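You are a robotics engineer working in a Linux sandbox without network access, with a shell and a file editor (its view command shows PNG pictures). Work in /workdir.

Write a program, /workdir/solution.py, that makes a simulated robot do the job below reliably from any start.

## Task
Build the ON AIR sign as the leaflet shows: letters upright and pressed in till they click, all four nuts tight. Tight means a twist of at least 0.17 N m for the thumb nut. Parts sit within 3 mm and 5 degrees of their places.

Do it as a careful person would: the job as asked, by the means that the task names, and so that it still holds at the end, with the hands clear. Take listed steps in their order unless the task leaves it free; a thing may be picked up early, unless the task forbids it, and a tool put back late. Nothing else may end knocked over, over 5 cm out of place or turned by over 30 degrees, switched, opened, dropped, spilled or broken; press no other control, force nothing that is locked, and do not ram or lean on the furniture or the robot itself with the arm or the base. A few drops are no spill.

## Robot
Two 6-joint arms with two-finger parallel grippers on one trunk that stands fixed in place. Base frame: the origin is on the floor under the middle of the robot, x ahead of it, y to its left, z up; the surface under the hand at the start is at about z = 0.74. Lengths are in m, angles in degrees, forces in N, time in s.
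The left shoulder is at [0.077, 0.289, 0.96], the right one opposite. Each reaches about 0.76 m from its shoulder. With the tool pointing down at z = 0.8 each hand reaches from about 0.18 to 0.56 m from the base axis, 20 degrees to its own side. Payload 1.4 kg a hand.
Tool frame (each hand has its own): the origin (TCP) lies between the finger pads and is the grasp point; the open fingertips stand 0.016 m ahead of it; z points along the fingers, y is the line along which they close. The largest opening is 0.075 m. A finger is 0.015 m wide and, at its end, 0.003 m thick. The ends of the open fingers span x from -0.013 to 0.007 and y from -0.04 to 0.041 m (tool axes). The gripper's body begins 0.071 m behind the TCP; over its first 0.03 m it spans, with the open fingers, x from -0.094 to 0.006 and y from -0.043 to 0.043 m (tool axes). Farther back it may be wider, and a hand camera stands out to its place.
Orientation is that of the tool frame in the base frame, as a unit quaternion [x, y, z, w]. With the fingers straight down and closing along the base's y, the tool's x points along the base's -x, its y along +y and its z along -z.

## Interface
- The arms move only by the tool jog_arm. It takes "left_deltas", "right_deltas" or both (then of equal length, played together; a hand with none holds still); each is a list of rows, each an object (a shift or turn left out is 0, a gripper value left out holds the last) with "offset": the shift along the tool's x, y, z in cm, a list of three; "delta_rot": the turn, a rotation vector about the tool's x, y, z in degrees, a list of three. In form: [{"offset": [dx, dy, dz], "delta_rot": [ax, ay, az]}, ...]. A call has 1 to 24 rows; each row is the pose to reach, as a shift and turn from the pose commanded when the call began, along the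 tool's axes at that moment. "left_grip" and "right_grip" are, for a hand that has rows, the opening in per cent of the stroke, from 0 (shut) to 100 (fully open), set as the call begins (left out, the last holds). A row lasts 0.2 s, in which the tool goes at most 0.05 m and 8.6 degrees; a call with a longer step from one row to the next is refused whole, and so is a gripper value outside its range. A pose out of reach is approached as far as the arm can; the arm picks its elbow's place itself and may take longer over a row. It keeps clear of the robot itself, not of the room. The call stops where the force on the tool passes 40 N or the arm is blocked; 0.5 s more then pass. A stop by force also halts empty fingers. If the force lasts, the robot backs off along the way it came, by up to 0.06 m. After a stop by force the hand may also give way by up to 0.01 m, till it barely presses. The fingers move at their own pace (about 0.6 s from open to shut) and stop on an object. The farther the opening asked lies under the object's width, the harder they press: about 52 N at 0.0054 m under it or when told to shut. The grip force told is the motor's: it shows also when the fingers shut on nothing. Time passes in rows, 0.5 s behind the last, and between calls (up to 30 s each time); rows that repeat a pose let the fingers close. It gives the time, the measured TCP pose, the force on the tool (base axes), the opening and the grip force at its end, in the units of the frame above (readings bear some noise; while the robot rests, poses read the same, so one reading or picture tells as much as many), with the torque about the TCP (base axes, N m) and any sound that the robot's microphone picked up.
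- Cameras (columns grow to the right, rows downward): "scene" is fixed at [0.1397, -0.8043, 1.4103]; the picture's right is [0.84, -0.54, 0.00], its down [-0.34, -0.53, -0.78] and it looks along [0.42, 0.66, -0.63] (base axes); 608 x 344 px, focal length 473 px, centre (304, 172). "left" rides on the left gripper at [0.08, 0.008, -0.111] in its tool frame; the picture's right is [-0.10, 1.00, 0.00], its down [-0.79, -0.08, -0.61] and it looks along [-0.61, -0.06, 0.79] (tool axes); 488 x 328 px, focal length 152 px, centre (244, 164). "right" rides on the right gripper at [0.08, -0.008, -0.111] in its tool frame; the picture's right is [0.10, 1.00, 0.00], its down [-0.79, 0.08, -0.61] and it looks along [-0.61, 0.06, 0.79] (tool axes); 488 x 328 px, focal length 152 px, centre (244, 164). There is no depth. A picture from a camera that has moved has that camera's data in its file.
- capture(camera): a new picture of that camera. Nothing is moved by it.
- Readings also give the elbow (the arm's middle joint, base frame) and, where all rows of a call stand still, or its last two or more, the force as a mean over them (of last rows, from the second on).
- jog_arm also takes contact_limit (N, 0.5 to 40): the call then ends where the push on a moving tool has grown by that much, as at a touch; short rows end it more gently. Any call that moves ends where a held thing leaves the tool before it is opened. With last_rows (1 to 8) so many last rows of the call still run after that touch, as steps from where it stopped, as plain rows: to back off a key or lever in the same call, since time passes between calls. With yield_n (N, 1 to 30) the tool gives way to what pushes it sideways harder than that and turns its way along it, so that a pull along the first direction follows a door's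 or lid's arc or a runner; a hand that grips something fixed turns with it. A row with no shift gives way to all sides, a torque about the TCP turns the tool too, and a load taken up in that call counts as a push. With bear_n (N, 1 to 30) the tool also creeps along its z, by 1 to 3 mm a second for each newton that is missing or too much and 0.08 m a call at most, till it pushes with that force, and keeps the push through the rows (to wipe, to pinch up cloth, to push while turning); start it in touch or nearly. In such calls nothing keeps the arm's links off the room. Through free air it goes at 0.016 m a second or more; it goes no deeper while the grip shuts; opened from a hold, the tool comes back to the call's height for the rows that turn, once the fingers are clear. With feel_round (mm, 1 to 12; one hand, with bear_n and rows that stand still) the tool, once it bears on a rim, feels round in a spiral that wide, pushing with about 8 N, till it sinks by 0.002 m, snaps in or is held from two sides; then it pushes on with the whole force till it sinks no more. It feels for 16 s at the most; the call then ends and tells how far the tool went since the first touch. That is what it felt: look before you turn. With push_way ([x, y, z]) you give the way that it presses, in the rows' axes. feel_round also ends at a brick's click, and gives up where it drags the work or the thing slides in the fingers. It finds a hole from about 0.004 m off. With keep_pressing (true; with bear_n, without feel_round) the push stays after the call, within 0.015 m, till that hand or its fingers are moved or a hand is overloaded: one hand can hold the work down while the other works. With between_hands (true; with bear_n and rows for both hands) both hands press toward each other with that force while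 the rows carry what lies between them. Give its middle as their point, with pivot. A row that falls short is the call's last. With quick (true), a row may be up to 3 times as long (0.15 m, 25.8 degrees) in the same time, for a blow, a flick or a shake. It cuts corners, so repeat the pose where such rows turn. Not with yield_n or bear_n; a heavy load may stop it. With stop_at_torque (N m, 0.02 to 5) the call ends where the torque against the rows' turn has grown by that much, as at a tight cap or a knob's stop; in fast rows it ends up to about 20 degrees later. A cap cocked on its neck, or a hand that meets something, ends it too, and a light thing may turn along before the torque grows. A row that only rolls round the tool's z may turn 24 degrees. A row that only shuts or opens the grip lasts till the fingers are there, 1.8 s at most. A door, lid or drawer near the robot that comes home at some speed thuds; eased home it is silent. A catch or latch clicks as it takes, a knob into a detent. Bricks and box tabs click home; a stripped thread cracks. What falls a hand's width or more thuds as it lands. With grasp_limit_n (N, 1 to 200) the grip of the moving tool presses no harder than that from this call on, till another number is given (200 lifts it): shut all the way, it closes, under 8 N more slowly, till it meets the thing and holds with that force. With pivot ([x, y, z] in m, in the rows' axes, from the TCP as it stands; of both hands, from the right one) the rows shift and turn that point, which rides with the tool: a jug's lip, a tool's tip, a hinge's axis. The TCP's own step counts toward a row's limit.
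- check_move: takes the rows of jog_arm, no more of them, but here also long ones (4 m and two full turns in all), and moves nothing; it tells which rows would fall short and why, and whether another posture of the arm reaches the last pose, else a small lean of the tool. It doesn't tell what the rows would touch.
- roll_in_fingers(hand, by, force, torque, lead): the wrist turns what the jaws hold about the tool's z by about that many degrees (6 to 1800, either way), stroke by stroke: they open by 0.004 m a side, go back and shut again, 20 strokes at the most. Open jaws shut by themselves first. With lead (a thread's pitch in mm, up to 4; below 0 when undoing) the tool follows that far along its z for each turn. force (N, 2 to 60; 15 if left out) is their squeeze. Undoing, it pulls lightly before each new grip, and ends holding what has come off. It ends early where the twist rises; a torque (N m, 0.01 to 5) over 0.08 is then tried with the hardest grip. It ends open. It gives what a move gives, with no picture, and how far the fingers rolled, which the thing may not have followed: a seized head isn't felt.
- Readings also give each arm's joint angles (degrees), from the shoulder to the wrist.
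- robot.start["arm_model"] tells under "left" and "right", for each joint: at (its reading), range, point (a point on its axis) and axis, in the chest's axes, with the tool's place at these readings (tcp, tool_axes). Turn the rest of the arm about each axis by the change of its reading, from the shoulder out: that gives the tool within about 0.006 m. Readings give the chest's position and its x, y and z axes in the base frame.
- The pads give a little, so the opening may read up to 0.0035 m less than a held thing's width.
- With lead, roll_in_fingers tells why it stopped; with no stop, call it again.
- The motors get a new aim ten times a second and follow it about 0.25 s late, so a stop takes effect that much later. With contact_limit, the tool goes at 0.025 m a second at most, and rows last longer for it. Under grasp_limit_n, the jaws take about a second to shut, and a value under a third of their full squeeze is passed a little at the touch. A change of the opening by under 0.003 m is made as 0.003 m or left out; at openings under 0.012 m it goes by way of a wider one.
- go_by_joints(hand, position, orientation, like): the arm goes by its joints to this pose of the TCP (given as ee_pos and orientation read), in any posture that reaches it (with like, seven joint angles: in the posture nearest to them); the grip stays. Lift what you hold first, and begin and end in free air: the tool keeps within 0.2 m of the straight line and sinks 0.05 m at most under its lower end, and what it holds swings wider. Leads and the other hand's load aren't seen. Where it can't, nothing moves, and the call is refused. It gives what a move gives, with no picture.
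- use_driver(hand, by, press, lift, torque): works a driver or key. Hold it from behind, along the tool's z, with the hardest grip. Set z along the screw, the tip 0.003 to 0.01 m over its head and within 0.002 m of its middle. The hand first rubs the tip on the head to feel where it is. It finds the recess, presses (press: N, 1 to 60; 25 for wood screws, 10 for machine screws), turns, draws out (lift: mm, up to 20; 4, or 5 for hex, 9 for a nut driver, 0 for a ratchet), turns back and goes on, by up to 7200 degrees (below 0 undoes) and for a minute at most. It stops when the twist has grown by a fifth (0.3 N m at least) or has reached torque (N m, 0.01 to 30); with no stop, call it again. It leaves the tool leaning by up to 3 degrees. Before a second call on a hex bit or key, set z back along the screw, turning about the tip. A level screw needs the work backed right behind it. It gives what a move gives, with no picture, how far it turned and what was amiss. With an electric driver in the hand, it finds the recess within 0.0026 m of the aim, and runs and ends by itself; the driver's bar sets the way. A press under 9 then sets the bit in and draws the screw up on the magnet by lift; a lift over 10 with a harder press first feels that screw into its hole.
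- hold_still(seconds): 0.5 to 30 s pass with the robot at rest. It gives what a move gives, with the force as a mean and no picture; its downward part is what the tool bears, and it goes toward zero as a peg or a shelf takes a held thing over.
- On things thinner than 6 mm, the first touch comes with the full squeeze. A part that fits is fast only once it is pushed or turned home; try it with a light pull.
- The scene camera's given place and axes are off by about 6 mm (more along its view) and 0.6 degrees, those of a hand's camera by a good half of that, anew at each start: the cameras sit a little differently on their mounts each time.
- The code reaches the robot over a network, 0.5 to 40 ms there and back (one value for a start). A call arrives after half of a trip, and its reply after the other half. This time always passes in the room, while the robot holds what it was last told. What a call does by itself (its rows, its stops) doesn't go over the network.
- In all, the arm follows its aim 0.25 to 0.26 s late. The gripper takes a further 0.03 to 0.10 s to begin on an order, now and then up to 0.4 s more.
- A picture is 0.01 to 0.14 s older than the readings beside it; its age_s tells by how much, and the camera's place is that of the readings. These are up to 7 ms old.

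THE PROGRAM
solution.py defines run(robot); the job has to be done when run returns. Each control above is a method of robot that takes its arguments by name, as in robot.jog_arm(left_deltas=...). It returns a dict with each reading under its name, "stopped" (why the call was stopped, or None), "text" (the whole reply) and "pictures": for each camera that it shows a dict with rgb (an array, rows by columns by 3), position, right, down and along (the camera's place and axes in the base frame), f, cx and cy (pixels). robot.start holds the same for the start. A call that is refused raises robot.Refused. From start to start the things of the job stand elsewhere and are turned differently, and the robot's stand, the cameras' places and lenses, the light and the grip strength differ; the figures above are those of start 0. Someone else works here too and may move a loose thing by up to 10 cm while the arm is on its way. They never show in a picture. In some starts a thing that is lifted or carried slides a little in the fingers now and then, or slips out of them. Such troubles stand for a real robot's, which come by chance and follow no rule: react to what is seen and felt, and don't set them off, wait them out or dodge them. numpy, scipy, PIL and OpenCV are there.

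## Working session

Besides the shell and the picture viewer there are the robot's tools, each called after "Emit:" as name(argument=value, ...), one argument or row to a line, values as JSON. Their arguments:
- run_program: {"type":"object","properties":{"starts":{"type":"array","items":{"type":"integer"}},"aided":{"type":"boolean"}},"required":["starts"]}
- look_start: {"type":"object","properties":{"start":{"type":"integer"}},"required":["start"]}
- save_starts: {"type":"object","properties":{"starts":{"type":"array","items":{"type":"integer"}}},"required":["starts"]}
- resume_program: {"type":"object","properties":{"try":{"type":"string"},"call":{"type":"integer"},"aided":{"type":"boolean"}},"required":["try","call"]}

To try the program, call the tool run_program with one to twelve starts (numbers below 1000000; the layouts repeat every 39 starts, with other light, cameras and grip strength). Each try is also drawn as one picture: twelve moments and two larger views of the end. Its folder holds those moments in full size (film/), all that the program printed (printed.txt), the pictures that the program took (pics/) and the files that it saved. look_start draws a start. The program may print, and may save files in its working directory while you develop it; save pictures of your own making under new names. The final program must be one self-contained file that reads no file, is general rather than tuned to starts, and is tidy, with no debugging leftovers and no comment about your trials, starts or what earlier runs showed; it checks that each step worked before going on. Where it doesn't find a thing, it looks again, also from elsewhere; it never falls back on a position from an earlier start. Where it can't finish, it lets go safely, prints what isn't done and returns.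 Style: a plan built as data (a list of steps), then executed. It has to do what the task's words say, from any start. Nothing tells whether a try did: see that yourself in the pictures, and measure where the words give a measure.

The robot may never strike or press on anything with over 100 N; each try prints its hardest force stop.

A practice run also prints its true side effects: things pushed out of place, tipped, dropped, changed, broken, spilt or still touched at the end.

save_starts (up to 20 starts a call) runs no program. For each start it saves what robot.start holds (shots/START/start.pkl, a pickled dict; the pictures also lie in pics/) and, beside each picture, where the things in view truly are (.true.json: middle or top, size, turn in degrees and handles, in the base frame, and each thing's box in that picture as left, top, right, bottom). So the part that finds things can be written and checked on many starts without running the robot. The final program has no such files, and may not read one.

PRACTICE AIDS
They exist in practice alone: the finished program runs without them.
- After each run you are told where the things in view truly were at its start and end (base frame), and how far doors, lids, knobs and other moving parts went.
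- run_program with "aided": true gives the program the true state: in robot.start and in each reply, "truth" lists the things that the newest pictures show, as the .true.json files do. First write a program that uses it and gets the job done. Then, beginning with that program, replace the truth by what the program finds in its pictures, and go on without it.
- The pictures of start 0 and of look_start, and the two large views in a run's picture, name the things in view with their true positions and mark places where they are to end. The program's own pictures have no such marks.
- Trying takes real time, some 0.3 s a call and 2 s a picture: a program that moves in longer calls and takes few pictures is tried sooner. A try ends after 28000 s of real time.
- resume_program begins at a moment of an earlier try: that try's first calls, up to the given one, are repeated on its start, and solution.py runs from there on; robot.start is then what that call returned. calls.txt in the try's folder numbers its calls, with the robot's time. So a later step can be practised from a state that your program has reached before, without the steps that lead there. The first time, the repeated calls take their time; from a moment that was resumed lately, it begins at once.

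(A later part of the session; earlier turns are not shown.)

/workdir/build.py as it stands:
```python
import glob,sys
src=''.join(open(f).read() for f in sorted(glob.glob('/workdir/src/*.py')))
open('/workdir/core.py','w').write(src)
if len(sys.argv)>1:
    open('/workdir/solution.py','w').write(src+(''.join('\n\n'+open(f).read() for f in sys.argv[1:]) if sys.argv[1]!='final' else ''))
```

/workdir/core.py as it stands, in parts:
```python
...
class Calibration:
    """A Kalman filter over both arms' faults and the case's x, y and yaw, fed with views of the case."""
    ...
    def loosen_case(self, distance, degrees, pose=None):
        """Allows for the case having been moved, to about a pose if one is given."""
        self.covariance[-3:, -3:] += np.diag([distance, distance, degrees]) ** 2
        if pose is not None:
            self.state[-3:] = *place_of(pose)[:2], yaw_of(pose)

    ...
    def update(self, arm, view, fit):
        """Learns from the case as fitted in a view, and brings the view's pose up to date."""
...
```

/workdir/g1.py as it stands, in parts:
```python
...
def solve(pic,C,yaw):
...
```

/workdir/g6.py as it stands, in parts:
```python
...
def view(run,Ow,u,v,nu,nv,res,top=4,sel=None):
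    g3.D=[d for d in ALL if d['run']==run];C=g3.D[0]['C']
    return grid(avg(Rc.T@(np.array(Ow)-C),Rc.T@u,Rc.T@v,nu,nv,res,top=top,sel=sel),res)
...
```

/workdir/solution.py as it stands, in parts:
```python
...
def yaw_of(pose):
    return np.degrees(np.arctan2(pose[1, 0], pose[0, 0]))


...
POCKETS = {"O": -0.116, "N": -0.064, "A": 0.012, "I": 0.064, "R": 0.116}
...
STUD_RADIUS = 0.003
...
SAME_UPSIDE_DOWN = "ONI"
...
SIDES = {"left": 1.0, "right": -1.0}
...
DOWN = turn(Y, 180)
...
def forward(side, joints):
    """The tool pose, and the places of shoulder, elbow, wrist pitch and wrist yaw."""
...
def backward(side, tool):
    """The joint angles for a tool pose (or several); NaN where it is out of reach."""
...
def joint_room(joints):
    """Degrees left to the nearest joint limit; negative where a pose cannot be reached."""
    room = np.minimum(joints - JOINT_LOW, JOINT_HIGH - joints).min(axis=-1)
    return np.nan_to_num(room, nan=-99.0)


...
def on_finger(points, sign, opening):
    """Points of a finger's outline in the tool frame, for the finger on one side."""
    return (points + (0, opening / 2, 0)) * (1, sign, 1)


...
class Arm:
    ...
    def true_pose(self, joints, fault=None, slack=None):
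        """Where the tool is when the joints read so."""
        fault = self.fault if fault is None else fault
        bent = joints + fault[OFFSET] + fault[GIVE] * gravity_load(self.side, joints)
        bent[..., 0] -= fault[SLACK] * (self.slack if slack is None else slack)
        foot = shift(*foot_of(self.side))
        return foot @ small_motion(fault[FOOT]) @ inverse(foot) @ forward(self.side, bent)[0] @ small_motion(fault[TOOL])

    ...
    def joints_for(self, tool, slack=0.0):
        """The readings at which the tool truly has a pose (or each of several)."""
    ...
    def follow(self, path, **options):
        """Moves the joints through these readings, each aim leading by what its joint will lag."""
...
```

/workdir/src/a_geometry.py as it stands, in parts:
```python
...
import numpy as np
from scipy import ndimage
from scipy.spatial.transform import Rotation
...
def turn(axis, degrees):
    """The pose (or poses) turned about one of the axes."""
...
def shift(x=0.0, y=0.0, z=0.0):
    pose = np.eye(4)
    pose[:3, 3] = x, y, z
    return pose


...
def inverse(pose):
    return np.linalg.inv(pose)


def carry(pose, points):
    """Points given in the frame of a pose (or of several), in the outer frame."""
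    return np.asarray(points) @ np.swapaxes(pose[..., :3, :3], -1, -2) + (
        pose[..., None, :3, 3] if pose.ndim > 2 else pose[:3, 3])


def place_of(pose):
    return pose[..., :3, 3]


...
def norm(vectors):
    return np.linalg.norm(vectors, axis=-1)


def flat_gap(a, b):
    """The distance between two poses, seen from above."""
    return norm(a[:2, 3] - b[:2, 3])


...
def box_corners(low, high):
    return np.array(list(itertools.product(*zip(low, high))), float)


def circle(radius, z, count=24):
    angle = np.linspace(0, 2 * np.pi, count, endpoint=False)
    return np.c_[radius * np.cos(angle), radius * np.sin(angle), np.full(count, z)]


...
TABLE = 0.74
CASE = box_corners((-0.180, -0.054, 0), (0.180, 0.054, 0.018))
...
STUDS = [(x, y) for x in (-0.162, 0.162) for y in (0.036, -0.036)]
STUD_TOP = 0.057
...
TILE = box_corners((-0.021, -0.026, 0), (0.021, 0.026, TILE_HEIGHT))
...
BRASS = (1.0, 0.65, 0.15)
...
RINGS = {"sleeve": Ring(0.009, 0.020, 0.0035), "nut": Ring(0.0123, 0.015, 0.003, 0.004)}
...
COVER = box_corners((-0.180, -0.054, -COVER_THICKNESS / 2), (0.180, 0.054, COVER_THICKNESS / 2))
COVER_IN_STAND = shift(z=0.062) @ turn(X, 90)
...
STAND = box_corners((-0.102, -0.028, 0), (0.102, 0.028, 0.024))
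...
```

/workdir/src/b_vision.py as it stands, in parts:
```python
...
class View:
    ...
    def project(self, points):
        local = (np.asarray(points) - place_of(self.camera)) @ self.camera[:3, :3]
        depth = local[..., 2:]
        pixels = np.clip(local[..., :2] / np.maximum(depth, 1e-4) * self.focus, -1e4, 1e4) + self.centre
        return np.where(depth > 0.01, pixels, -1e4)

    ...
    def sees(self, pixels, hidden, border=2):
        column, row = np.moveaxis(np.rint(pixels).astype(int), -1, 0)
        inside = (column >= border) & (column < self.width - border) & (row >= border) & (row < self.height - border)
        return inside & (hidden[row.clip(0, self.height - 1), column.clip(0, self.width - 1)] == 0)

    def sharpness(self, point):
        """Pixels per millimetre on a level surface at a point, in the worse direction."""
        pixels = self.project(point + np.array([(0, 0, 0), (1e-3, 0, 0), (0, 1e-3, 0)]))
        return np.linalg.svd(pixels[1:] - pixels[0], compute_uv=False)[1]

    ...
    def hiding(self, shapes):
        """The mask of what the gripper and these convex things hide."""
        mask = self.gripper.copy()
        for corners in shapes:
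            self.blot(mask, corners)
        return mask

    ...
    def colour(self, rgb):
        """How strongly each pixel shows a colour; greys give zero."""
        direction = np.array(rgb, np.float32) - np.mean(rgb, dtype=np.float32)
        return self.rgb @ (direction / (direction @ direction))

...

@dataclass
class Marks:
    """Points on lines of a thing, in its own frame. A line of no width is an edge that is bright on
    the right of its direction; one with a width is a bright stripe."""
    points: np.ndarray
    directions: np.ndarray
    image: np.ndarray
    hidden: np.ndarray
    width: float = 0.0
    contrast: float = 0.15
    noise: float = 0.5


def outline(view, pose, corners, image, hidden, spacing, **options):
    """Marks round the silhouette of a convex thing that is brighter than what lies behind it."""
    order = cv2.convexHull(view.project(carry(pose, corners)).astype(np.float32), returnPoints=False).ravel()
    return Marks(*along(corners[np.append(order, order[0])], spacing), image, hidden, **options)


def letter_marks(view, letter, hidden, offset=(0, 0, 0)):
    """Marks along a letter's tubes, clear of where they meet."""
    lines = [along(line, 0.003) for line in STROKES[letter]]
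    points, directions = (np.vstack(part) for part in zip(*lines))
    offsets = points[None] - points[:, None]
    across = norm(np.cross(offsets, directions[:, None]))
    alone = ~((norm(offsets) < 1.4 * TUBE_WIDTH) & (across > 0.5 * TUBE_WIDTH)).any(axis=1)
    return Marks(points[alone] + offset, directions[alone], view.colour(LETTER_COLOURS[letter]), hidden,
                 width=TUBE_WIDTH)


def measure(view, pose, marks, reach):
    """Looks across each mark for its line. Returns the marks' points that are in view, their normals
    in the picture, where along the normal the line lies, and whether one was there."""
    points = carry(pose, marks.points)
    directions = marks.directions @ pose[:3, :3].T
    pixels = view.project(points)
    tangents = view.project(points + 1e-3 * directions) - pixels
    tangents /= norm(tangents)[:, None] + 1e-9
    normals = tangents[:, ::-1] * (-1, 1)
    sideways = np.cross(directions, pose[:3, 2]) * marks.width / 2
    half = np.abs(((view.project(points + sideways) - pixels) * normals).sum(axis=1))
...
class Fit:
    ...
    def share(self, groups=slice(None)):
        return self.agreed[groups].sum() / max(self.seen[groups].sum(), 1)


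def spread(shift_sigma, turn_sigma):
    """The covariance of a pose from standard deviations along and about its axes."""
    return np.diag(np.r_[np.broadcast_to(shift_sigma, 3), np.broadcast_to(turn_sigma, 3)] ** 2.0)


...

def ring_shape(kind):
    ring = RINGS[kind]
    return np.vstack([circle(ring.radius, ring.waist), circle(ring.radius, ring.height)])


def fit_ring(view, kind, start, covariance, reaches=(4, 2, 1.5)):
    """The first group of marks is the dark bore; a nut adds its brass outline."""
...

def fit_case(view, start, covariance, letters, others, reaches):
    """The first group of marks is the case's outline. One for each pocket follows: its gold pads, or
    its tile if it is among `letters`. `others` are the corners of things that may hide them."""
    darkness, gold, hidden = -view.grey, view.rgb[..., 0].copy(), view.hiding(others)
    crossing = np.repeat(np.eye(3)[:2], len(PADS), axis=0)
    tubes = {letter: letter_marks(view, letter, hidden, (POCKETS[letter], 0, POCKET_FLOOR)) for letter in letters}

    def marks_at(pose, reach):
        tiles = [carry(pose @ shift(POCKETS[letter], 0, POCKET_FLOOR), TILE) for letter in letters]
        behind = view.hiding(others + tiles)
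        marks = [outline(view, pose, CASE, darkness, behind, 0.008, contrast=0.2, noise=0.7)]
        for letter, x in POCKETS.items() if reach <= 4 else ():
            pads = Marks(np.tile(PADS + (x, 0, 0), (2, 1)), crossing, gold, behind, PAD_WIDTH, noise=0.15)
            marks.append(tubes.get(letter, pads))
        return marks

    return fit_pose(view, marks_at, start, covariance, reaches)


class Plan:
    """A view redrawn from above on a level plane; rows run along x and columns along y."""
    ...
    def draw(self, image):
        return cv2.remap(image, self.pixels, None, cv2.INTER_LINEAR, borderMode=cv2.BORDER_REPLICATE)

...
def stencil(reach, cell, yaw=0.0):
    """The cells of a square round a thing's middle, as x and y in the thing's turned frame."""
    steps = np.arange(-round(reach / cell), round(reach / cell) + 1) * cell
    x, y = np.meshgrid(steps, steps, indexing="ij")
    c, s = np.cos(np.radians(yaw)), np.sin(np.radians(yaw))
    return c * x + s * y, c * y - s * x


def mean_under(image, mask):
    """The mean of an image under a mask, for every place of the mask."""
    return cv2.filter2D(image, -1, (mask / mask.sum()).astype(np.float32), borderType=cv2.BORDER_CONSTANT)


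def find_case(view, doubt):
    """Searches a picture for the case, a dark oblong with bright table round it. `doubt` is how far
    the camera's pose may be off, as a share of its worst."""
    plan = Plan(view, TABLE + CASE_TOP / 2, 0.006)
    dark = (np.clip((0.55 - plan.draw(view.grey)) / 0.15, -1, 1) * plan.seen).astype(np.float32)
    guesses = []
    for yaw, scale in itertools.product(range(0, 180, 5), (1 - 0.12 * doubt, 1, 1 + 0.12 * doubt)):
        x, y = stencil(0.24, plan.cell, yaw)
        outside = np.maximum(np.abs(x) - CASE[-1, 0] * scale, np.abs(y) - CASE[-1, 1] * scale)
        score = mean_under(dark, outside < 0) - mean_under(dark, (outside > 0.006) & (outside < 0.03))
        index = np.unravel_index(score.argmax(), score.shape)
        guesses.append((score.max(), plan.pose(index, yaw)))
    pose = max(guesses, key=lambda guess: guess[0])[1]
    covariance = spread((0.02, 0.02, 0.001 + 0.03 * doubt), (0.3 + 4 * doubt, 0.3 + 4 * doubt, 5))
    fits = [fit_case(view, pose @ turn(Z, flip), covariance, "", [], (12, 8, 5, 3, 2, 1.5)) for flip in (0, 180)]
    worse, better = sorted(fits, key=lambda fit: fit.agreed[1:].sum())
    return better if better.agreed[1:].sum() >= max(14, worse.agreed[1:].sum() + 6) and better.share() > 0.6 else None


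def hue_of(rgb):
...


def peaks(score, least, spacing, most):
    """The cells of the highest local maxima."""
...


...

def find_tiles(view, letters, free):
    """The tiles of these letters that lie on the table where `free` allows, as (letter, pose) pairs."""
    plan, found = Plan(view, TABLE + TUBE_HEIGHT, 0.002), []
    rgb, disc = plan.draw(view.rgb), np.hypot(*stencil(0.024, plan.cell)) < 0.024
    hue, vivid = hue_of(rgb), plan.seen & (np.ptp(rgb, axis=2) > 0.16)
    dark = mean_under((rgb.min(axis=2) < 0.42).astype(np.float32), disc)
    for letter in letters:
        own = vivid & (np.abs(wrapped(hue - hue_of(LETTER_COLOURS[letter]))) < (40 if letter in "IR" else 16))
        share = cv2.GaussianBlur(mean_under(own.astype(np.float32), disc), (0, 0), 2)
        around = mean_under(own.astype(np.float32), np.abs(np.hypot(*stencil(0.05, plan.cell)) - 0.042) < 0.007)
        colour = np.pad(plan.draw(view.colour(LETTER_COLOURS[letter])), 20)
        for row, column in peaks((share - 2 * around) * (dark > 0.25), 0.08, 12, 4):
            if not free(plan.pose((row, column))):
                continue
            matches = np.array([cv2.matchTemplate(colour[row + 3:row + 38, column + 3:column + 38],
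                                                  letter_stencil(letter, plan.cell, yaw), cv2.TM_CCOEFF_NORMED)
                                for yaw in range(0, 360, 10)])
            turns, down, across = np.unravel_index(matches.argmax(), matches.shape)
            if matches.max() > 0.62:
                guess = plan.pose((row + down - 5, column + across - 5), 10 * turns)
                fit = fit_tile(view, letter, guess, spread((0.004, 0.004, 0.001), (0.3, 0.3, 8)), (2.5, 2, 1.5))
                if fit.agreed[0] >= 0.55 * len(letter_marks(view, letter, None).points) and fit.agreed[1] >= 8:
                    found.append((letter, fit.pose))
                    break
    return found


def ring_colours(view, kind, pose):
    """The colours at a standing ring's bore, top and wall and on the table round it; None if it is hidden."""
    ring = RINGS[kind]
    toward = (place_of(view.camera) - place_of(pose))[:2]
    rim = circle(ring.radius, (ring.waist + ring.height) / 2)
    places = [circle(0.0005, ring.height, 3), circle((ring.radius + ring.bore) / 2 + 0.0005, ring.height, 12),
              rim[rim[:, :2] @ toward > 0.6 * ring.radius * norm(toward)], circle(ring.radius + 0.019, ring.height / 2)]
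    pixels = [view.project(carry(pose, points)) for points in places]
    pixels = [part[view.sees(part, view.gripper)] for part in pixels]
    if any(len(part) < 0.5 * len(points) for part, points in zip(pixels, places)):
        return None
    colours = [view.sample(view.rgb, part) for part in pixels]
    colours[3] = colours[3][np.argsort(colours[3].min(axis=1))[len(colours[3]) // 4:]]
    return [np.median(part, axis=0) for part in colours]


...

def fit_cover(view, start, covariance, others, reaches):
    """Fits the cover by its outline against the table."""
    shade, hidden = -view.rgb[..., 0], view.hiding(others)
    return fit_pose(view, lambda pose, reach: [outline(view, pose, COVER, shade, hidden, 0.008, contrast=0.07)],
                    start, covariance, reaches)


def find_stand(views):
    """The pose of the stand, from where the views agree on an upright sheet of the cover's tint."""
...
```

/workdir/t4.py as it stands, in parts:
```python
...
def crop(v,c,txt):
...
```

View /workdir/v/a.png

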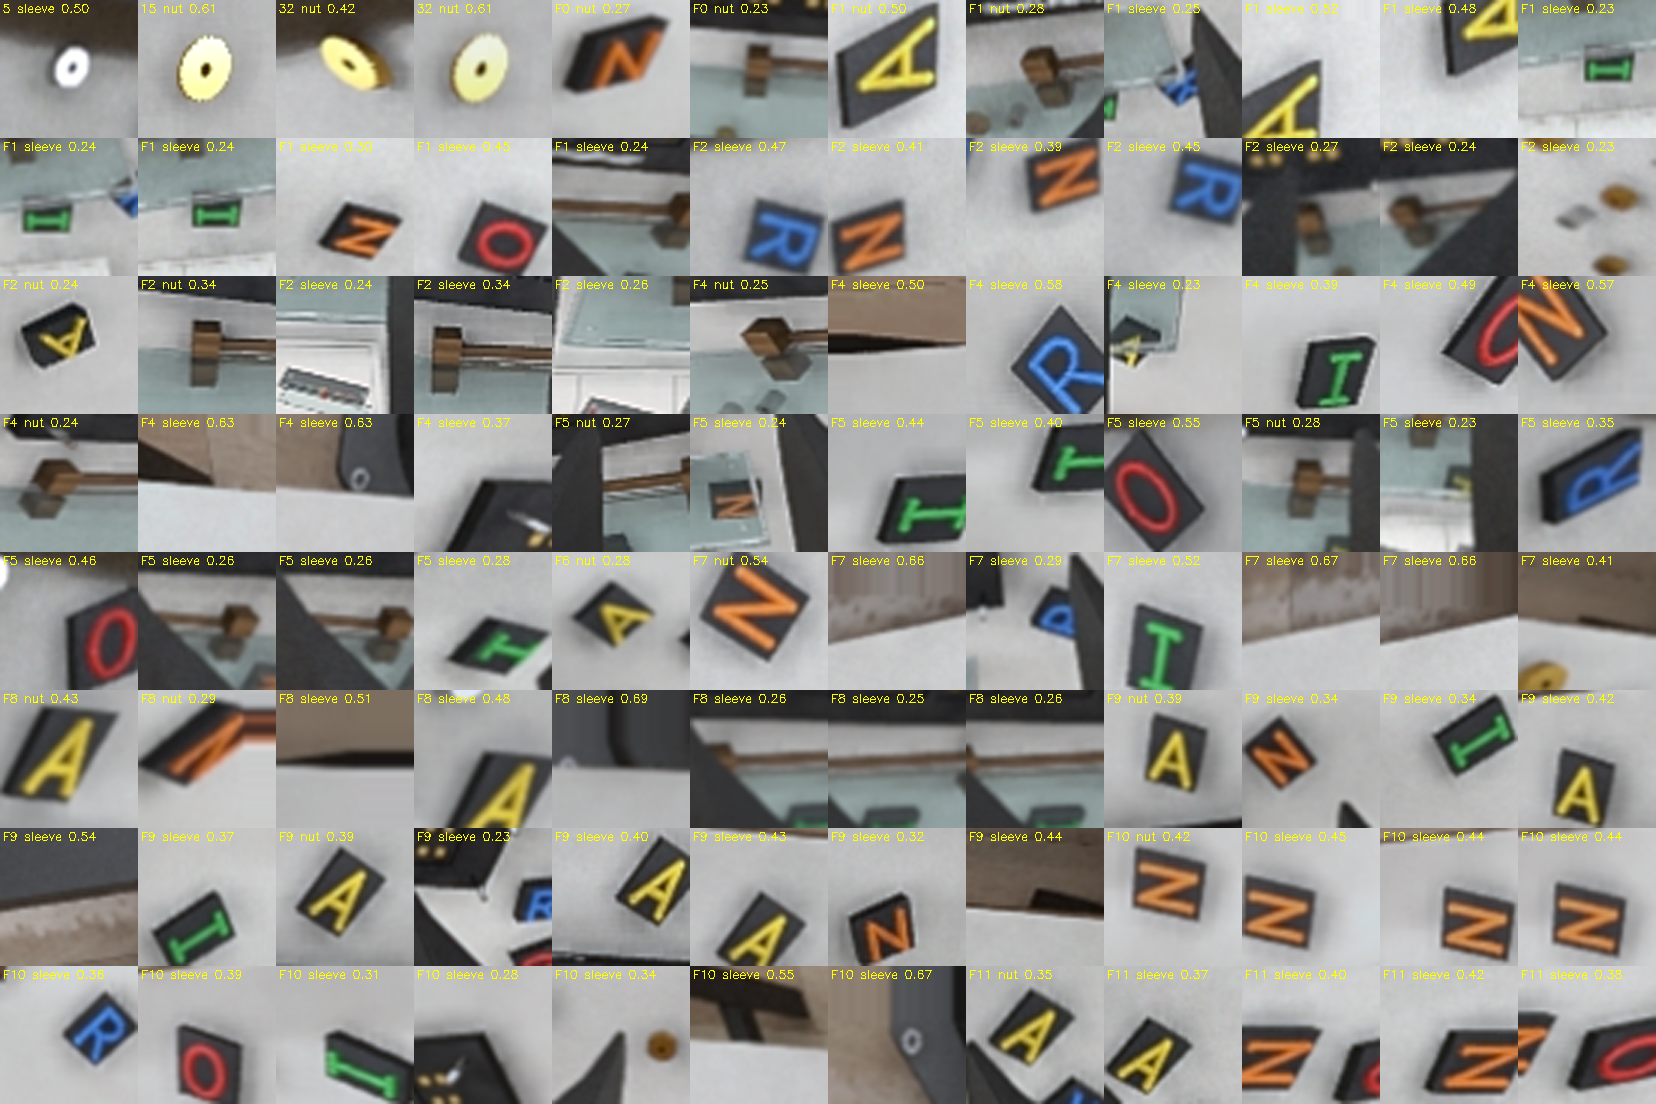

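```bash
cd /workdir && python3 - <<'E'
s=open('src/b_vision.py').read()
a=s.index('def ring_colours');b=s.index('def fit_cover')
s=s[:a]+'''def paint_ring(view, kind, pose, hidden):
    """Explains the pixels round a ring by one colour each for its bore, top and wall and for the table.
    Returns the four colours and the share of the contrast left unexplained; None if it is hidden."""
    ring = RINGS[kind]
    outer = view.project(carry(pose, np.vstack([circle(ring.radius + 0.005, z, 8) for z in (0, ring.height)])))
    low, high = np.floor(outer.min(axis=0)).astype(int), np.ceil(outer.max(axis=0)).astype(int) + 1
    if (high - low).max() > 200 or not view.sees(view.project(carry(pose, (0, 0, ring.height))), hidden):
        return None
    pixels = np.stack(np.meshgrid(*(np.arange(a, b) for a, b in zip(low, high))), axis=-1)
    camera = inverse(pose) @ view.camera
    rays = np.dstack([(pixels - view.centre) / view.focus, np.ones(pixels.shape[:2])]) @ camera[:3, :3].T
    top, foot = (camera[:2, 3] + rays[..., :2] * (z - camera[2, 3]) / rays[..., 2:] for z in (ring.height, ring.waist / 2))
    down = foot - top
    nearest = norm(top + down * np.clip(-(top * down).sum(-1) / ((down ** 2).sum(-1) + 1e-12), 0, 1)[..., None])

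    def within(radius, distance):
        return special.ndtr((radius - distance) / (0.8 * np.hypot(*np.gradient(distance)) + 1e-9))

    bore, face, body = within(ring.bore, norm(top)), within(ring.radius, norm(top)), within(ring.radius, nearest)
    near = within(ring.radius + 0.005, nearest) > 0.3
    use = near & view.sees(pixels, hidden)
    if use.sum() < 0.6 * near.sum():
        return None
    shares = np.stack([bore, face - bore, (body - face).clip(0), 1 - body], axis=-1)[use]
    rgb = view.rgb[pixels[use][:, 1], pixels[use][:, 0]]
    colours = rgb.mean(axis=0) + np.linalg.solve(shares.T @ shares + 0.05 * np.eye(4), shares.T @ (rgb - rgb.mean(axis=0)))
    return colours, (rgb - shares @ colours).var(axis=0).sum() / rgb.var(axis=0).sum()


def is_ring(view, kind, pose, hidden):
    painted = paint_ring(view, kind, pose, hidden)
    if painted is None:
        return False
    (bore, top, wall, table), unexplained = painted
    SPY.append((view, kind, pose, unexplained, table.min(), np.ptp(table) / table.max(), bore.mean() / top.mean(), bore.mean() / table.mean(), top.mean() / table.mean(), hue_of(top / table), np.ptp(top / table), wall.mean() / table.mean(), np.ptp(wall / table), view.sharpness(place_of(pose))))
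    return True
SPY=[]


def find_rings(view, kind, hidden):
    """The rings of a kind that stand on the table clear of `hidden`, as (kind, pose) pairs."""
    ring, found = RINGS[kind], []
    plan = Plan(view, TABLE + ring.height, 0.0015)
    radius = np.hypot(*stencil(0.024, plan.cell))
    if kind == "nut":
        brass = plan.draw(view.colour(BRASS)).clip(0, 0.5)
        score = mean_under(brass, (radius > ring.bore) & (radius < ring.radius)) - mean_under(brass, radius > 0.018)
    else:
        light, radius = plan.draw(view.grey), np.hypot(*stencil(0.009, plan.cell))
        sectors = [(radius > 0.005) & (radius < 0.009) & (stencil(0.009, plan.cell, yaw)[0] > 0.005) for yaw in range(0, 360, 60)]
        score = np.min([mean_under(light, sector) for sector in sectors], axis=0) - mean_under(light, radius < 0.002)
    for index in peaks(score * view.sees(plan.pixels, hidden), 0.1 if kind == "nut" else 0.03, 8, 40):
        pose = plan.pose(index)
        if view.sharpness(place_of(pose)) > 0.22:
            pose = fit_ring(view, kind, pose, spread((0.002, 0.002, 1e-4), 0.01), (1.5, 1.5)).pose
            found += [(kind, pose)] * is_ring(view, kind, pose, hidden)
    return found


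'''+s[b:]
s=s.replace('''def find_tiles(view, letters, free):
    """The tiles of these letters that lie on the table where `free` allows,''','''def find_tiles(view, letters, hidden):
    """The tiles of these letters that lie on the table clear of `hidden`,''').replace('hue_of(rgb), plan.seen & (','hue_of(rgb), view.sees(plan.pixels, hidden) & (').replace('''            if not free(plan.pose((row, column))):
                continue
''','')
open('src/b_vision.py','w').write(s)
s=open('src/a_geometry.py').read()
s=s.replace('from scipy import ndimage','from scipy import ndimage, special');open('src/a_geometry.py','w').write(s)
s=open('t4.py').read()
a=s.index('    free=');b=s.index('    used=')
s=s[:a]+'''    w=by['clear cover'][0];W=shift(*w['centre'][:2],TABLE)@turn(Z,w['yaw']);known=[carry(C,CASE),carry(W,STAND)]+[carry(C@shift(*xy),box_corners((-.003,-.003,0),(.003,.003,STUD_TOP))) for xy in STUDS]
    t=time.time();F=find_tiles(v,'ONAIR',v.hiding(known));hid=v.hiding(known+[carry(P,TILE*[1,1,1.2]) for k,P in F]);F+=find_rings(v,'nut',hid)+find_rings(v,'sleeve',hid);T+=time.time()-t
    for e in getattr(core,'SPY',[]): FE.append((e[1],min(norm(place_of(e[2])[:2]-t['centre'][:2]) for t in by[NAMES[e[1]]])<.015,e[3:],crop(v,place_of(e[2])+[0,0,.017],'%d %s'%(s,e[1]))))
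    core.SPY=[]
'''+s[b:]+"pickle.dump(FE,open('FE.pkl','wb'))\n"
s=s.replace('T=0','T=0;FE=[]');open('t4.py','w').write(s)
E
python3 build.py; python3 t4.py; python3 - <<'E'
import pickle,numpy as np
np.set_printoptions(precision=2,suppress=True,linewidth=200)
FE=pickle.load(open('/workdir/FE.pkl','rb'))
print('unexpl tmin tchroma bore/top bore top hue topchr wall wallchr sharp')
for k in['nut','sleeve']:
  for t in(1,0):
    X=np.array([e[2] for e in FE if e[0]==k and e[1]==t]);print(k,t,len(X));print(np.percentile(X,[0,3,25,50,75,97,100] if t else [3,25,50,75],axis=0))
E
```

```text
O 42 median [2.07 1.23 0.34] max [ 4.53 17.49  0.54] minsharp 0.17
N 32 median [1.86 0.96 0.29] max [5.78 7.34 0.59] minsharp 0.12
A 34 median [1.89 0.93 0.27] max [3.82 3.79 0.61] minsharp 0.12
I 42 median [2.32 0.91 0.29] max [7.17 4.24 0.61] minsharp 0.11
R 41 median [1.98 0.89 0.3 ] max [6.   4.15 0.59] minsharp 0.14
nut 132 median [3.57 0.   0.33] max [18.25  0.    0.68] minsharp 0.22
sleeve 140 median [2.25 0.   0.35] max [8.03 0.   0.67] minsharp 0.22
0 1052 0.8290771643320719
unexpl tmin tchroma bore/top bore top hue topchr wall wallchr sharp
nut 1 129
[[ 0.01  0.59  0.    0.    0.01  0.27 25.99  0.1   0.36  0.01  0.22]
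 [ 0.05  0.73  0.    0.13  0.09  0.32 32.72  0.29  0.42  0.06  0.23]
 [ 0.1   0.82  0.01  0.35  0.2   0.42 34.9   0.46  0.49  0.22  0.27]
 [ 0.16  0.86  0.02  0.48  0.29  0.5  37.2   0.51  0.55  0.3   0.33]
 [ 0.21  0.9   0.03  0.84  0.42  0.69 40.69  0.57  0.71  0.36  0.41]
 [ 0.48  0.95  0.05  1.56  0.68  1.47 61.97  0.82  0.92  0.48  0.57]
 [ 0.51  0.99  0.09  2.06  0.81  1.99 80.5   0.97  1.28  0.82  0.64]]
nut 0 128
[[   0.51    0.19    0.05    0.35    0.26    0.34 -139.82    0.01    0.18    0.01    0.22]
 [   0.73    0.27    0.15    0.85    0.76    0.84   31.93    0.1     0.47    0.04    0.26]
 [   0.85    0.41    0.24    0.99    1.09    1.07   34.86    0.16    0.73    0.1     0.4 ]
 [   0.9     0.53    0.3     1.07    1.28    1.3    39.85    0.28    1.03    0.16    0.47]]
sleeve 1 141
[[   0.07    0.56    0.      0.03    0.02    0.49 -173.25    0.      0.3     0.      0.22]
 [   0.09    0.64    0.      0.11    0.08    0.58 -149.53    0.01    0.5     0.      0.22]
 [   0.13    0.83    0.01    0.23    0.24    0.76 -134.53    0.03    0.62    0.01    0.28]
 [   0.18    0.89    0.01    0.39    0.35    0.95  -58.74    0.05    0.66    0.01    0.34]
 [   0.23    0.94    0.02    0.49    0.54    1.29   21.01    0.09    0.7     0.02    0.44]
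 [   0.37    0.97    0.04    0.64    0.87    1.99   31.52    0.22    0.98    0.07    0.57]
 [   0.7     1.01    0.09    0.7     1.47    2.64   53.35    0.25    3.5     0.46    0.63]]
sleeve 0 935
[[   0.32    0.24    0.01   -0.03   -0.      0.17 -161.7     0.      0.41    0.      0.23]
 [   0.59    0.46    0.06    0.44    0.32    0.7   -25.18    0.01    0.67    0.02    0.33]
 [   0.81    0.65    0.11    0.65    0.53    0.88   29.29    0.03    0.87    0.09    0.44]
 [   0.88    0.73    0.16    0.82    0.69    0.99   37.39    0.11    1.03    0.19    0.53]]
```

```bash
cd /workdir && python3 - <<'E'
s=open('src/b_vision.py').read()
a=s.index('def ring_shape');b=s.index('def fit_case')
s=s[:a]+'''@dataclass
class Painting:
    """A ring's fitted pose, the colours of its bore, top and wall as shares of the background's, that
    background's colour, and the share of the contrast that these four leave unexplained."""
    pose: np.ndarray
    bore: np.ndarray
    top: np.ndarray
    wall: np.ndarray
    ground: np.ndarray
    unexplained: float


def fit_ring(view, kind, start, sigma, hidden, margin=0.005):
    """Shifts a ring until four flat colours best explain the pixels within `margin` of it. `sigma` is
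    how far it may be off along its own axes. Returns None where it is hidden."""
    ring, offset = RINGS[kind], np.zeros(3)
    outer = view.project(carry(start, np.vstack([circle(ring.radius + 0.009, z, 8) for z in (0, ring.height)])))
    low, high = np.floor(outer.min(axis=0)).astype(int), np.ceil(outer.max(axis=0)).astype(int) + 1
    if (high - low).max() > 200 or not view.sees(view.project(carry(start, (0, 0, ring.height))), hidden):
        return None
    pixels = np.stack(np.meshgrid(*(np.arange(a, b) for a, b in zip(low, high))), axis=-1)
    camera, visible = inverse(start) @ view.camera, view.sees(pixels, hidden)
    rays = np.dstack([(pixels - view.centre) / view.focus, np.ones(pixels.shape[:2])]) @ camera[:3, :3].T

    def within(radius, distance):
        return special.ndtr((radius - distance) / (0.8 * np.hypot(*np.gradient(distance)) + 1e-9))

    def shares(at):
        eye = place_of(camera) - at
        top, foot = (eye[:2] + rays[..., :2] * (z - eye[2]) / rays[..., 2:] for z in (ring.height, ring.waist))
        down = foot - top
        nearest = norm(top + down * np.clip(-(top * down).sum(-1) / ((down ** 2).sum(-1) + 1e-12), 0, 1)[..., None])
        bore, face, body = within(ring.bore, norm(top)), within(ring.radius, norm(top)), within(ring.radius, nearest)
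        near = within(ring.radius + margin, nearest if margin > 0 else norm(top)) > 0.3
        return np.stack([bore, face - bore, (body - face).clip(0), 1 - body], axis=-1), near

    for _ in range(6):
        parts, near = shares(offset)
        use = near & visible
        if use.sum() < max(0.4 * near.sum(), 12):
            return None
        parts, rgb = parts[use], view.rgb[pixels[use][:, 1], pixels[use][:, 0]]
        mean = rgb.mean(axis=0)
        colours = mean + np.linalg.solve(parts.T @ parts + 0.05 * np.eye(4), parts.T @ (rgb - mean))
        error = (rgb - parts @ colours).ravel()
        slopes = np.array([((shares(offset + step)[0][use] - parts) @ colours).ravel() for step in 1e-4 * np.eye(3)]) / 1e-4
        weighted = slopes / (error ** 2 + 2 * error.var() + 1e-4) / 3
        prior = 1 / np.broadcast_to(sigma, 3) ** 2
        offset = offset + np.linalg.solve(weighted @ slopes.T + np.diag(prior), weighted @ error - prior * offset)
    bore, top, wall = colours[:3] / np.maximum(colours[3], 0.05)
    return Painting(start @ shift(*offset), bore, top, wall, colours[3], error.var() / (rgb - mean).var())


def is_ring(kind, painting):
    """Whether a painting shows a ring of this kind against the table."""
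    if painting is None or painting.ground.min() < 0.5 or np.ptp(painting.ground) > 0.13 * painting.ground.max():
        return False
    bore, top, wall = painting.bore, painting.top, painting.wall
    if kind == "nut":
        return painting.unexplained < 0.45 and 26 < hue_of(top) < 85 and np.ptp(top) > 0.22
    return painting.unexplained < 0.4 and bore.mean() < 0.75 * top.mean() and top.mean() > 0.45 and (
        np.ptp(top) < 0.3 * top.max() and wall.mean() > 0.4)


'''+s[b:]
a=s.index('def paint_ring');b=s.index('def find_rings')
s=s[:a]+s[b:]
a=s.index('''        pose = plan.pose(index)
        if view.sharp''');b=s.index('def fit_cover')
s=s[:a]+'''        if view.sharpness(place_of(plan.pose(index))) > 0.22 and bright[tuple(index)] > 0.5:
            painting = fit_ring(view, kind, plan.pose(index), (0.003, 0.003, 1e-5), hidden)
            if is_ring(kind, painting) and all(flat_gap(painting.pose, other) > ring.radius for _, other in found):
                found.append((kind, painting.pose))
    return found


'''+s[b:]
s=s.replace('''    radius = np.hypot(*stencil(0.024, plan.cell))
    if kind == "nut":''','''    radius = np.hypot(*stencil(0.024, plan.cell))
    bright = mean_under((plan.draw(view.rgb).min(axis=2) > 0.55) + np.float32(0.5) * ~plan.seen, radius > 0.016)
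    if kind == "nut":''')
open('src/b_vision.py','w').write(s)
E
python3 build.py; python3 t4.py
```

```text
O 42 median [2.07 1.23 0.34] max [ 4.53 17.49  0.54] minsharp 0.17
N 32 median [1.86 0.96 0.29] max [5.78 7.34 0.59] minsharp 0.12
A 34 median [1.89 0.93 0.27] max [3.82 3.79 0.61] minsharp 0.12
I 42 median [2.32 0.91 0.29] max [7.17 4.24 0.61] minsharp 0.11
R 41 median [1.98 0.89 0.3 ] max [6.   4.15 0.59] minsharp 0.14
nut 129 median [3.66 0.   0.34] max [11.75  0.    0.64] minsharp 0.22
sleeve 136 median [2.42 0.   0.35] max [6.78 0.   0.65] minsharp 0.22
4 1 0.7778267734929135
```

View /workdir/v/a.png

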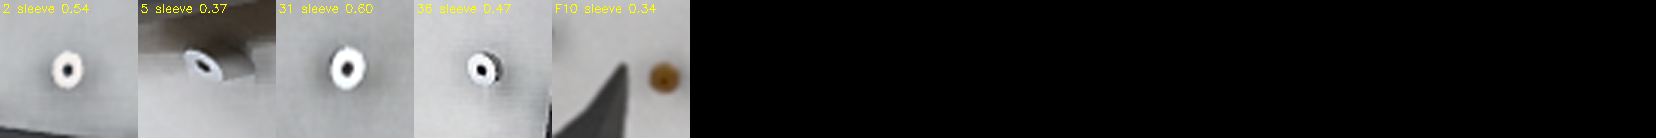

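```bash
cd /workdir && python3 - <<'E'
s=open('src/b_vision.py').read()
s=s.replace("np.ptp(top) < 0.3 * top.max() and wall.mean() > 0.4)","np.ptp(top) < 0.3 * top.max() and (wall.mean() > 0.4 or top.mean() > 1))")
s=s.replace('def find_case(view, doubt):','def find_case(view, doubt, letters=""):').replace('covariance, "", [], (12, 8, 5, 3, 2, 1.5))','covariance, letters, [], (12, 8, 5, 3, 2, 1.5))')
open('src/b_vision.py','w').write(s)
E
cat > src/d_bench.py <<'E'


# ---------------------------------------------------------------------------------------------
# What is known of the table, kept up to date from the pictures
# ---------------------------------------------------------------------------------------------

def shape_of(kind):
    """The corners of a box round a part."""
    if kind in RINGS:
        ring = RINGS[kind]
        return box_corners((-ring.radius, -ring.radius, 0), (ring.radius, ring.radius, ring.height))
    return COVER if kind == "cover" else TILE * (1, 1, 1.35)


@dataclass(eq=False)
class Part:
    """A loose part on the table, the sharpness of the view that told its pose, and how often it was seen."""
    kind: str
    pose: np.ndarray
    sharpness: float
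    sightings: int = 1


class Bench:
    def __init__(self, arms):
        self.calibration = Calibration(arms)
        self.case = None
        self.stand = None
        self.cover_in_stand = True
        self.loose = []
        self.fitted = []
        self.bare = None

    @property
    def letters(self):
        return [kind for kind, _ in self.fitted if kind in POCKETS]

    def fixtures(self):
        """Case, studs, fitted parts and stand, each as a pose and the corners of a box."""
        stud = box_corners((-STUD_RADIUS, -STUD_RADIUS, 0), (STUD_RADIUS, STUD_RADIUS, STUD_TOP))
        things = [(self.case, CASE)] + [(self.case @ shift(*xy), stud) for xy in STUDS]
        things += [(self.case @ seat, shape_of(kind)) for kind, seat in self.fitted]
        return things + [(self.stand, STAND)] * (self.stand is not None)

    def obstacles(self, but=None):
        things = self.fixtures() + [(part.pose, shape_of(part.kind)) for part in self.loose if part is not but]
        if self.cover_in_stand and self.stand is not None and but != "cover":
            things.append((self.stand @ COVER_IN_STAND, COVER))
        return things

    def see_case(self, arm, view, hiding=()):
        """Fits the case where a view shows enough of it, and tells whether it did."""
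        covered = any(kind == "cover" for kind, _ in self.fitted)
        others = list(hiding) + [carry(self.case @ seat, shape_of(kind)) for kind, seat in self.fitted if kind in RINGS]
        doubt = self.calibration.doubt(arm, view) * 4 + spread((0.002, 0.002, 3e-4), (0.05, 0.05, 0.5))
        reaches = (12, 8, 5, 3, 2, 1.5) if doubt[:3, :3].trace() > 0.008 ** 2 else (5, 3, 2, 1.5)
        fit = fit_case(view, self.calibration.case, doubt, self.letters, others, reaches)
        if fit.seen[1:].sum() < 14 or view.sharpness(place_of(fit.pose)) < 0.15:
            return False
        if fit.share(slice(1, None)) < (0.5 if covered else 0.7):
            fit = find_case(view, 0.1, self.letters) if fit.seen[1:].sum() > 24 else None
            if fit is None:
                return False
        if flat_gap(fit.pose, self.calibration.case) > 0.001 + 2 * np.sqrt(doubt[:2, :2].trace()):
            self.calibration.loosen_case(0.05, 20, fit.pose)
        self.calibration.update(arm, view, fit)
        self.case = self.calibration.case
        return True

    def see_parts(self, view, hiding=()):
        """Notes the loose parts in a view, and forgets those that it plainly does not show."""
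        shapes = list(hiding) + [carry(*thing) for thing in self.fixtures()]
        clear = view.hiding(shapes)
        found = find_tiles(view, [letter for letter in POCKETS if letter not in self.letters], clear)
        tiles = found + [(part.kind, part.pose) for part in self.loose if part.kind in POCKETS and
                         part.kind not in dict(found)]
        clear_of_tiles = view.hiding(shapes + [carry(pose, TILE) for _, pose in tiles])
        found += [ring for kind in RINGS for ring in find_rings(view, kind, clear_of_tiles)]
        unseen = list(self.loose)
        for kind, pose in found:
            sharpness = view.sharpness(place_of(pose))
            twins = [part for part in unseen if part.kind == kind and flat_gap(part.pose, pose) < 0.016]
            if not twins:
                self.loose.append(Part(kind, pose, sharpness))
                continue
            part = min(twins, key=lambda twin: flat_gap(twin.pose, pose))
            unseen.remove(part)
            part.sightings += 1
            if sharpness > 0.7 * part.sharpness or sharpness > 0.5:
                part.pose, part.sharpness = pose, sharpness
        veiled = shapes + [carry(self.stand @ COVER_IN_STAND, COVER)] * self.cover_in_stand if self.stand is not None else shapes
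        clear = view.hiding(veiled)
        for part in unseen:
            plain = view.sees(view.project(carry(part.pose, shape_of(part.kind))), clear, 8).all()
            if plain and view.sharpness(place_of(part.pose)) > min(0.4, max(0.27, part.sharpness)):
                part.sightings = min(part.sightings - 1, 1) if view.sharpness(place_of(part.pose)) < 0.6 else 0
        self.loose = [part for part in self.loose if part.sightings > 0]

    def see_stand(self, views):
        """Fits the cover in its stand, after a search if it is not where it was."""
        for search in (False, True):
            pose = find_stand(views) if search else self.stand
            if pose is None:
                continue
            covariance, agreed, seen = spread((0.012, 3e-4, 0.006), (0.2, 2, 0.1)), 0, 0
            for view in views:
                hiding = [carry(self.case, CASE), carry(pose, STAND)]
                fit = fit_cover(view, pose @ COVER_IN_STAND, covariance + spread(3e-4, 0.05), hiding, (5, 3, 2, 1.5))
                if fit.agreed.sum() >= 15 and fit.share() > 0.4:
                    stand = fit.pose @ inverse(COVER_IN_STAND)
                    pose = shift(*place_of(fit.pose)[:2], TABLE) @ turn(Z, yaw_of(stand))
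                    covariance = inverse(inverse(covariance) + 0.1 * fit.information)
                    agreed += fit.agreed.sum()
            if agreed >= 25:
                self.stand = pose
                return True
        return False

    def see_table(self, views):
        """Maps where these views show bare table."""
        plans = [Plan(view, TABLE, 0.005) for view in views]
        bare = np.zeros(plans[0].seen.shape, bool)
        for plan in plans:
            rgb = plan.draw(plan.view.rgb)
            bare |= plan.seen & (rgb.min(axis=2) > 0.62) & (np.ptp(rgb, axis=2) < 0.1)
        room = ndimage.distance_transform_edt(np.pad(bare, 1))[1:-1, 1:-1] * plans[0].cell
        self.bare = [plans[0].pose(index) for index in 4 * np.argwhere(room[::4, ::4] > 0.04)]
E
cat > src/e_route.py <<'E'


# ---------------------------------------------------------------------------------------------
# Keeping the arms clear of things, and choosing how to hold a part
# ---------------------------------------------------------------------------------------------

def finger_balls():
    """Balls (x, y, z, radius) over a finger, with y counted outward from its gripping face."""
    balls = []
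    for z, thickness in ((16, 3), (9, 3.6), (1, 5), (-8, 7.5), (-18, 10), (-30, 15), (-44, 21), (-58, 25)):
        back = -4.5 - 0.9 * (16 - z)
        for x in np.linspace(back, 6, min(int((6 - back) / 9) + 2, 6)):
            balls += [(x, y, z, 1.5 + 0.05 * (16 - z)) for y in (0, 3 + (thickness - 3) * ((x - back) / (6 - back)) ** 0.5)]
    return np.array(balls) / 1000


FINGER_BALLS = finger_balls()
HAND_BALLS = np.array([(x, y, z, 12) for x in (-88, -66, -44, -22, 0) for y in (-36, -12, 12, 36) for z in (-76, -94)] +
                      [(-44, 0, z, 36) for z in (-115, -140, -166)] +
                      [(10, 0, -125, 16), (35, 0, -122, 16), (58, 0, -120, 16), (85, 0, -117, 27)]) / 1000
SLAB = (shift(), box_corners((-0.2, -0.45, 0.80), (0.165, 0.45, 0.86)))


def arm_balls(arm, joints, opening):
    """Balls over the fingers, the hand and the links at each of several postures, as centres and radii."""
    tool = arm.true_pose(joints)
    ideal, links = forward(arm.side, joints)
    shoulder, elbow, pitch, yaw = np.moveaxis(carry(tool @ inverse(ideal), links), 1, 0)
    motor = np.cross(pitch - yaw, turn(Z, -arm.side * joints[:, 0])[:, :3, 1])
    hand = np.vstack([np.c_[on_finger(FINGER_BALLS[:, :3], sign, opening), FINGER_BALLS[:, 3]] for sign in (-1, 1)] + [HAND_BALLS])
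    limbs = [yaw - 0.55 * motor] + [pitch + share * (elbow - pitch) for share in (0, 0.2, 0.4, 0.6, 0.8, 1)]
    centres = np.concatenate([carry(tool, hand[:, :3]), np.stack(limbs, axis=1)], axis=1)
    return centres, np.r_[hand[:, 3], np.full(len(limbs), 0.04)], np.linspace(shoulder, elbow, 6, axis=1)


def clearance(arm, joints, opening, obstacles, other, load=None):
    """The least gap at each posture between the arm (with the points of its load, in the tool frame) and
    the table, the obstacles and the rest of the robot. Gaps over 0.02 m are not told apart."""
    centres, radii, upper_arm = arm_balls(arm, joints, opening)
    hand, bulky = radii < 0.04, radii > 0.015
    neighbour, sizes, _ = arm_balls(other, other.joints[None], other.opening)
    gaps = np.minimum((norm(centres[:, bulky, None] - neighbour[0]) - radii[bulky, None] - sizes).min(axis=(1, 2)) - 0.01,
                      (norm(centres[:, bulky & hand, None] - upper_arm[:, None]).min(axis=2) - radii[bulky & hand]).min(axis=1) - 0.05)
    if load is not None:
        centres, radii = np.concatenate([centres, carry(arm.true_pose(joints), load)], axis=1), np.r_[radii, np.zeros(len(load))]
    lowest = centres[..., 2] - radii
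    gaps = np.minimum(gaps, lowest.min(axis=1) - TABLE).clip(max=0.02)
    for pose, corners in obstacles + [SLAB]:
        low, high = carry(pose, corners).min(axis=0) - 0.02, carry(pose, corners).max(axis=0) + 0.02
        rows, columns = np.nonzero((lowest < high[2]) & (centres[..., 0] + radii > low[0]) & (centres[..., 0] - radii < high[0]))
        local = carry(inverse(pose), centres[rows, columns])
        outside = np.maximum(corners[0] - local, local - corners[-1])
        np.minimum.at(gaps, rows, norm(outside.clip(0)) + outside.max(axis=1).clip(max=0) - radii[columns])
    return gaps


def surface_points(corners, spacing=0.012):
    """Points over a box."""
    axes = [np.linspace(a, b, int((b - a) / spacing) + 2) for a, b in zip(corners[0], corners[-1])]
    return np.array(list(itertools.product(*axes)))


@dataclass(frozen=True, eq=False)
class Hold:
    """A way to hold a part: the tool's pose in the part's frame, and the part's width between the fingers."""
    pose: np.ndarray
    width: float
    pitch: float


def holds_of(kind):
    tips = FINGER_BALLS[FINGER_BALLS[:, 1] == 0, :3]
    lift = {"sleeve": 0.005, "nut": 0.0035}.get(kind, 0.006)
    sides = [(0, 2 * RINGS[kind].radius)] if kind in RINGS else [(0, 0.052), (180, 0.052), (90, 0.042), (270, 0.042)]
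    holds = []
    for (yaw, width), pitch in itertools.product(sides, (0, -5, 5, -10, 10, -17, 17, -25, 25, -33, 33, -40, 40, -47, 47)):
        pose = turn(Z, yaw) @ turn(Y, -pitch) @ DOWN @ shift(z=-0.011)
        holds.append(Hold(shift(z=lift - carry(pose, tips)[:, 2].min()) @ pose, width, pitch))
    return holds


def twins_of(kind):
    """The turns that leave a part looking the same."""
    return turn(Z, np.arange(0, 360, 10 if kind in RINGS else 180 if kind in SAME_UPSIDE_DOWN else 360))


def strain(joints):
    """How awkward postures are; infinite where they cannot be taken."""
    room = joint_room(joints)
    cost = np.clip(10 - room, 0, 10) * 0.3 + np.clip(45 - joints[..., 2], 0, 30) * 0.1
    return np.where(room > 2, cost, np.inf)
E
cat > e2.py <<'E'
import pickle,time
np.set_printoptions(precision=2,suppress=True,linewidth=200)
LOOKOUTS = [(0.28, 0.42, 0.93, 0, 0), (0.46, 0.44, 0.92, 30, 10), (0.62, 0.32, 0.92, -10, 25), (0.56, 0.08, 0.93, -20, 15),
            (0.40, 0.10, 0.92, -90, 0), (0.36, 0.08, 0.93, 0, 5)]
def lookout(side, x, y, z, yaw, tilt):
    return shift(x, side * y, z) @ turn(Z, side * yaw) @ turn(Y, -tilt) @ DOWN
def run(robot):
    arms=[Arm(robot,n) for n in SIDES];log=[]
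    pic=lambda a:(a.name,robot.capture(camera=a.name)['pictures'][a.name],a.joints,a.slack,a.opening)
    for a in arms: a.follow([a.joints_for(lookout(a.side,*LOOKOUTS[0]))])
    for a in arms:
        for L in LOOKOUTS:
            ok=a.follow([a.joints_for(lookout(a.side,*L))]);log.append(pic(a))
            if not ok: print(L,a.reply['text'][:200])
        a.follow([a.joints_for(lookout(a.side,*LOOKOUTS[0]))])
    pickle.dump((robot.start,log),open('log.pkl','wb'))
E
python3 build.py e2.py; python3 - <<'E'
from solution import *
for L in LOOKOUTS: q=backward(1,lookout(1,*L));print(q,joint_room(q))
E
```

```text
[-24.44   5.07 110.75  64.19  90.   -24.44] 23.81303769201483
[-19.64  35.51  70.66  64.    91.79  10.2 ] 24.00449718890175
[ -2.73    nan    nan    nan  84.66 -11.57] -99.0
[23.75   nan   nan   nan 90.97  3.63] -99.0
[ 35.67  33.83  74.25  71.92  90.   -54.33] 16.082452667338174
[33.74 26.9  81.9  67.04 92.77 33.64] 20.95654008399015
```

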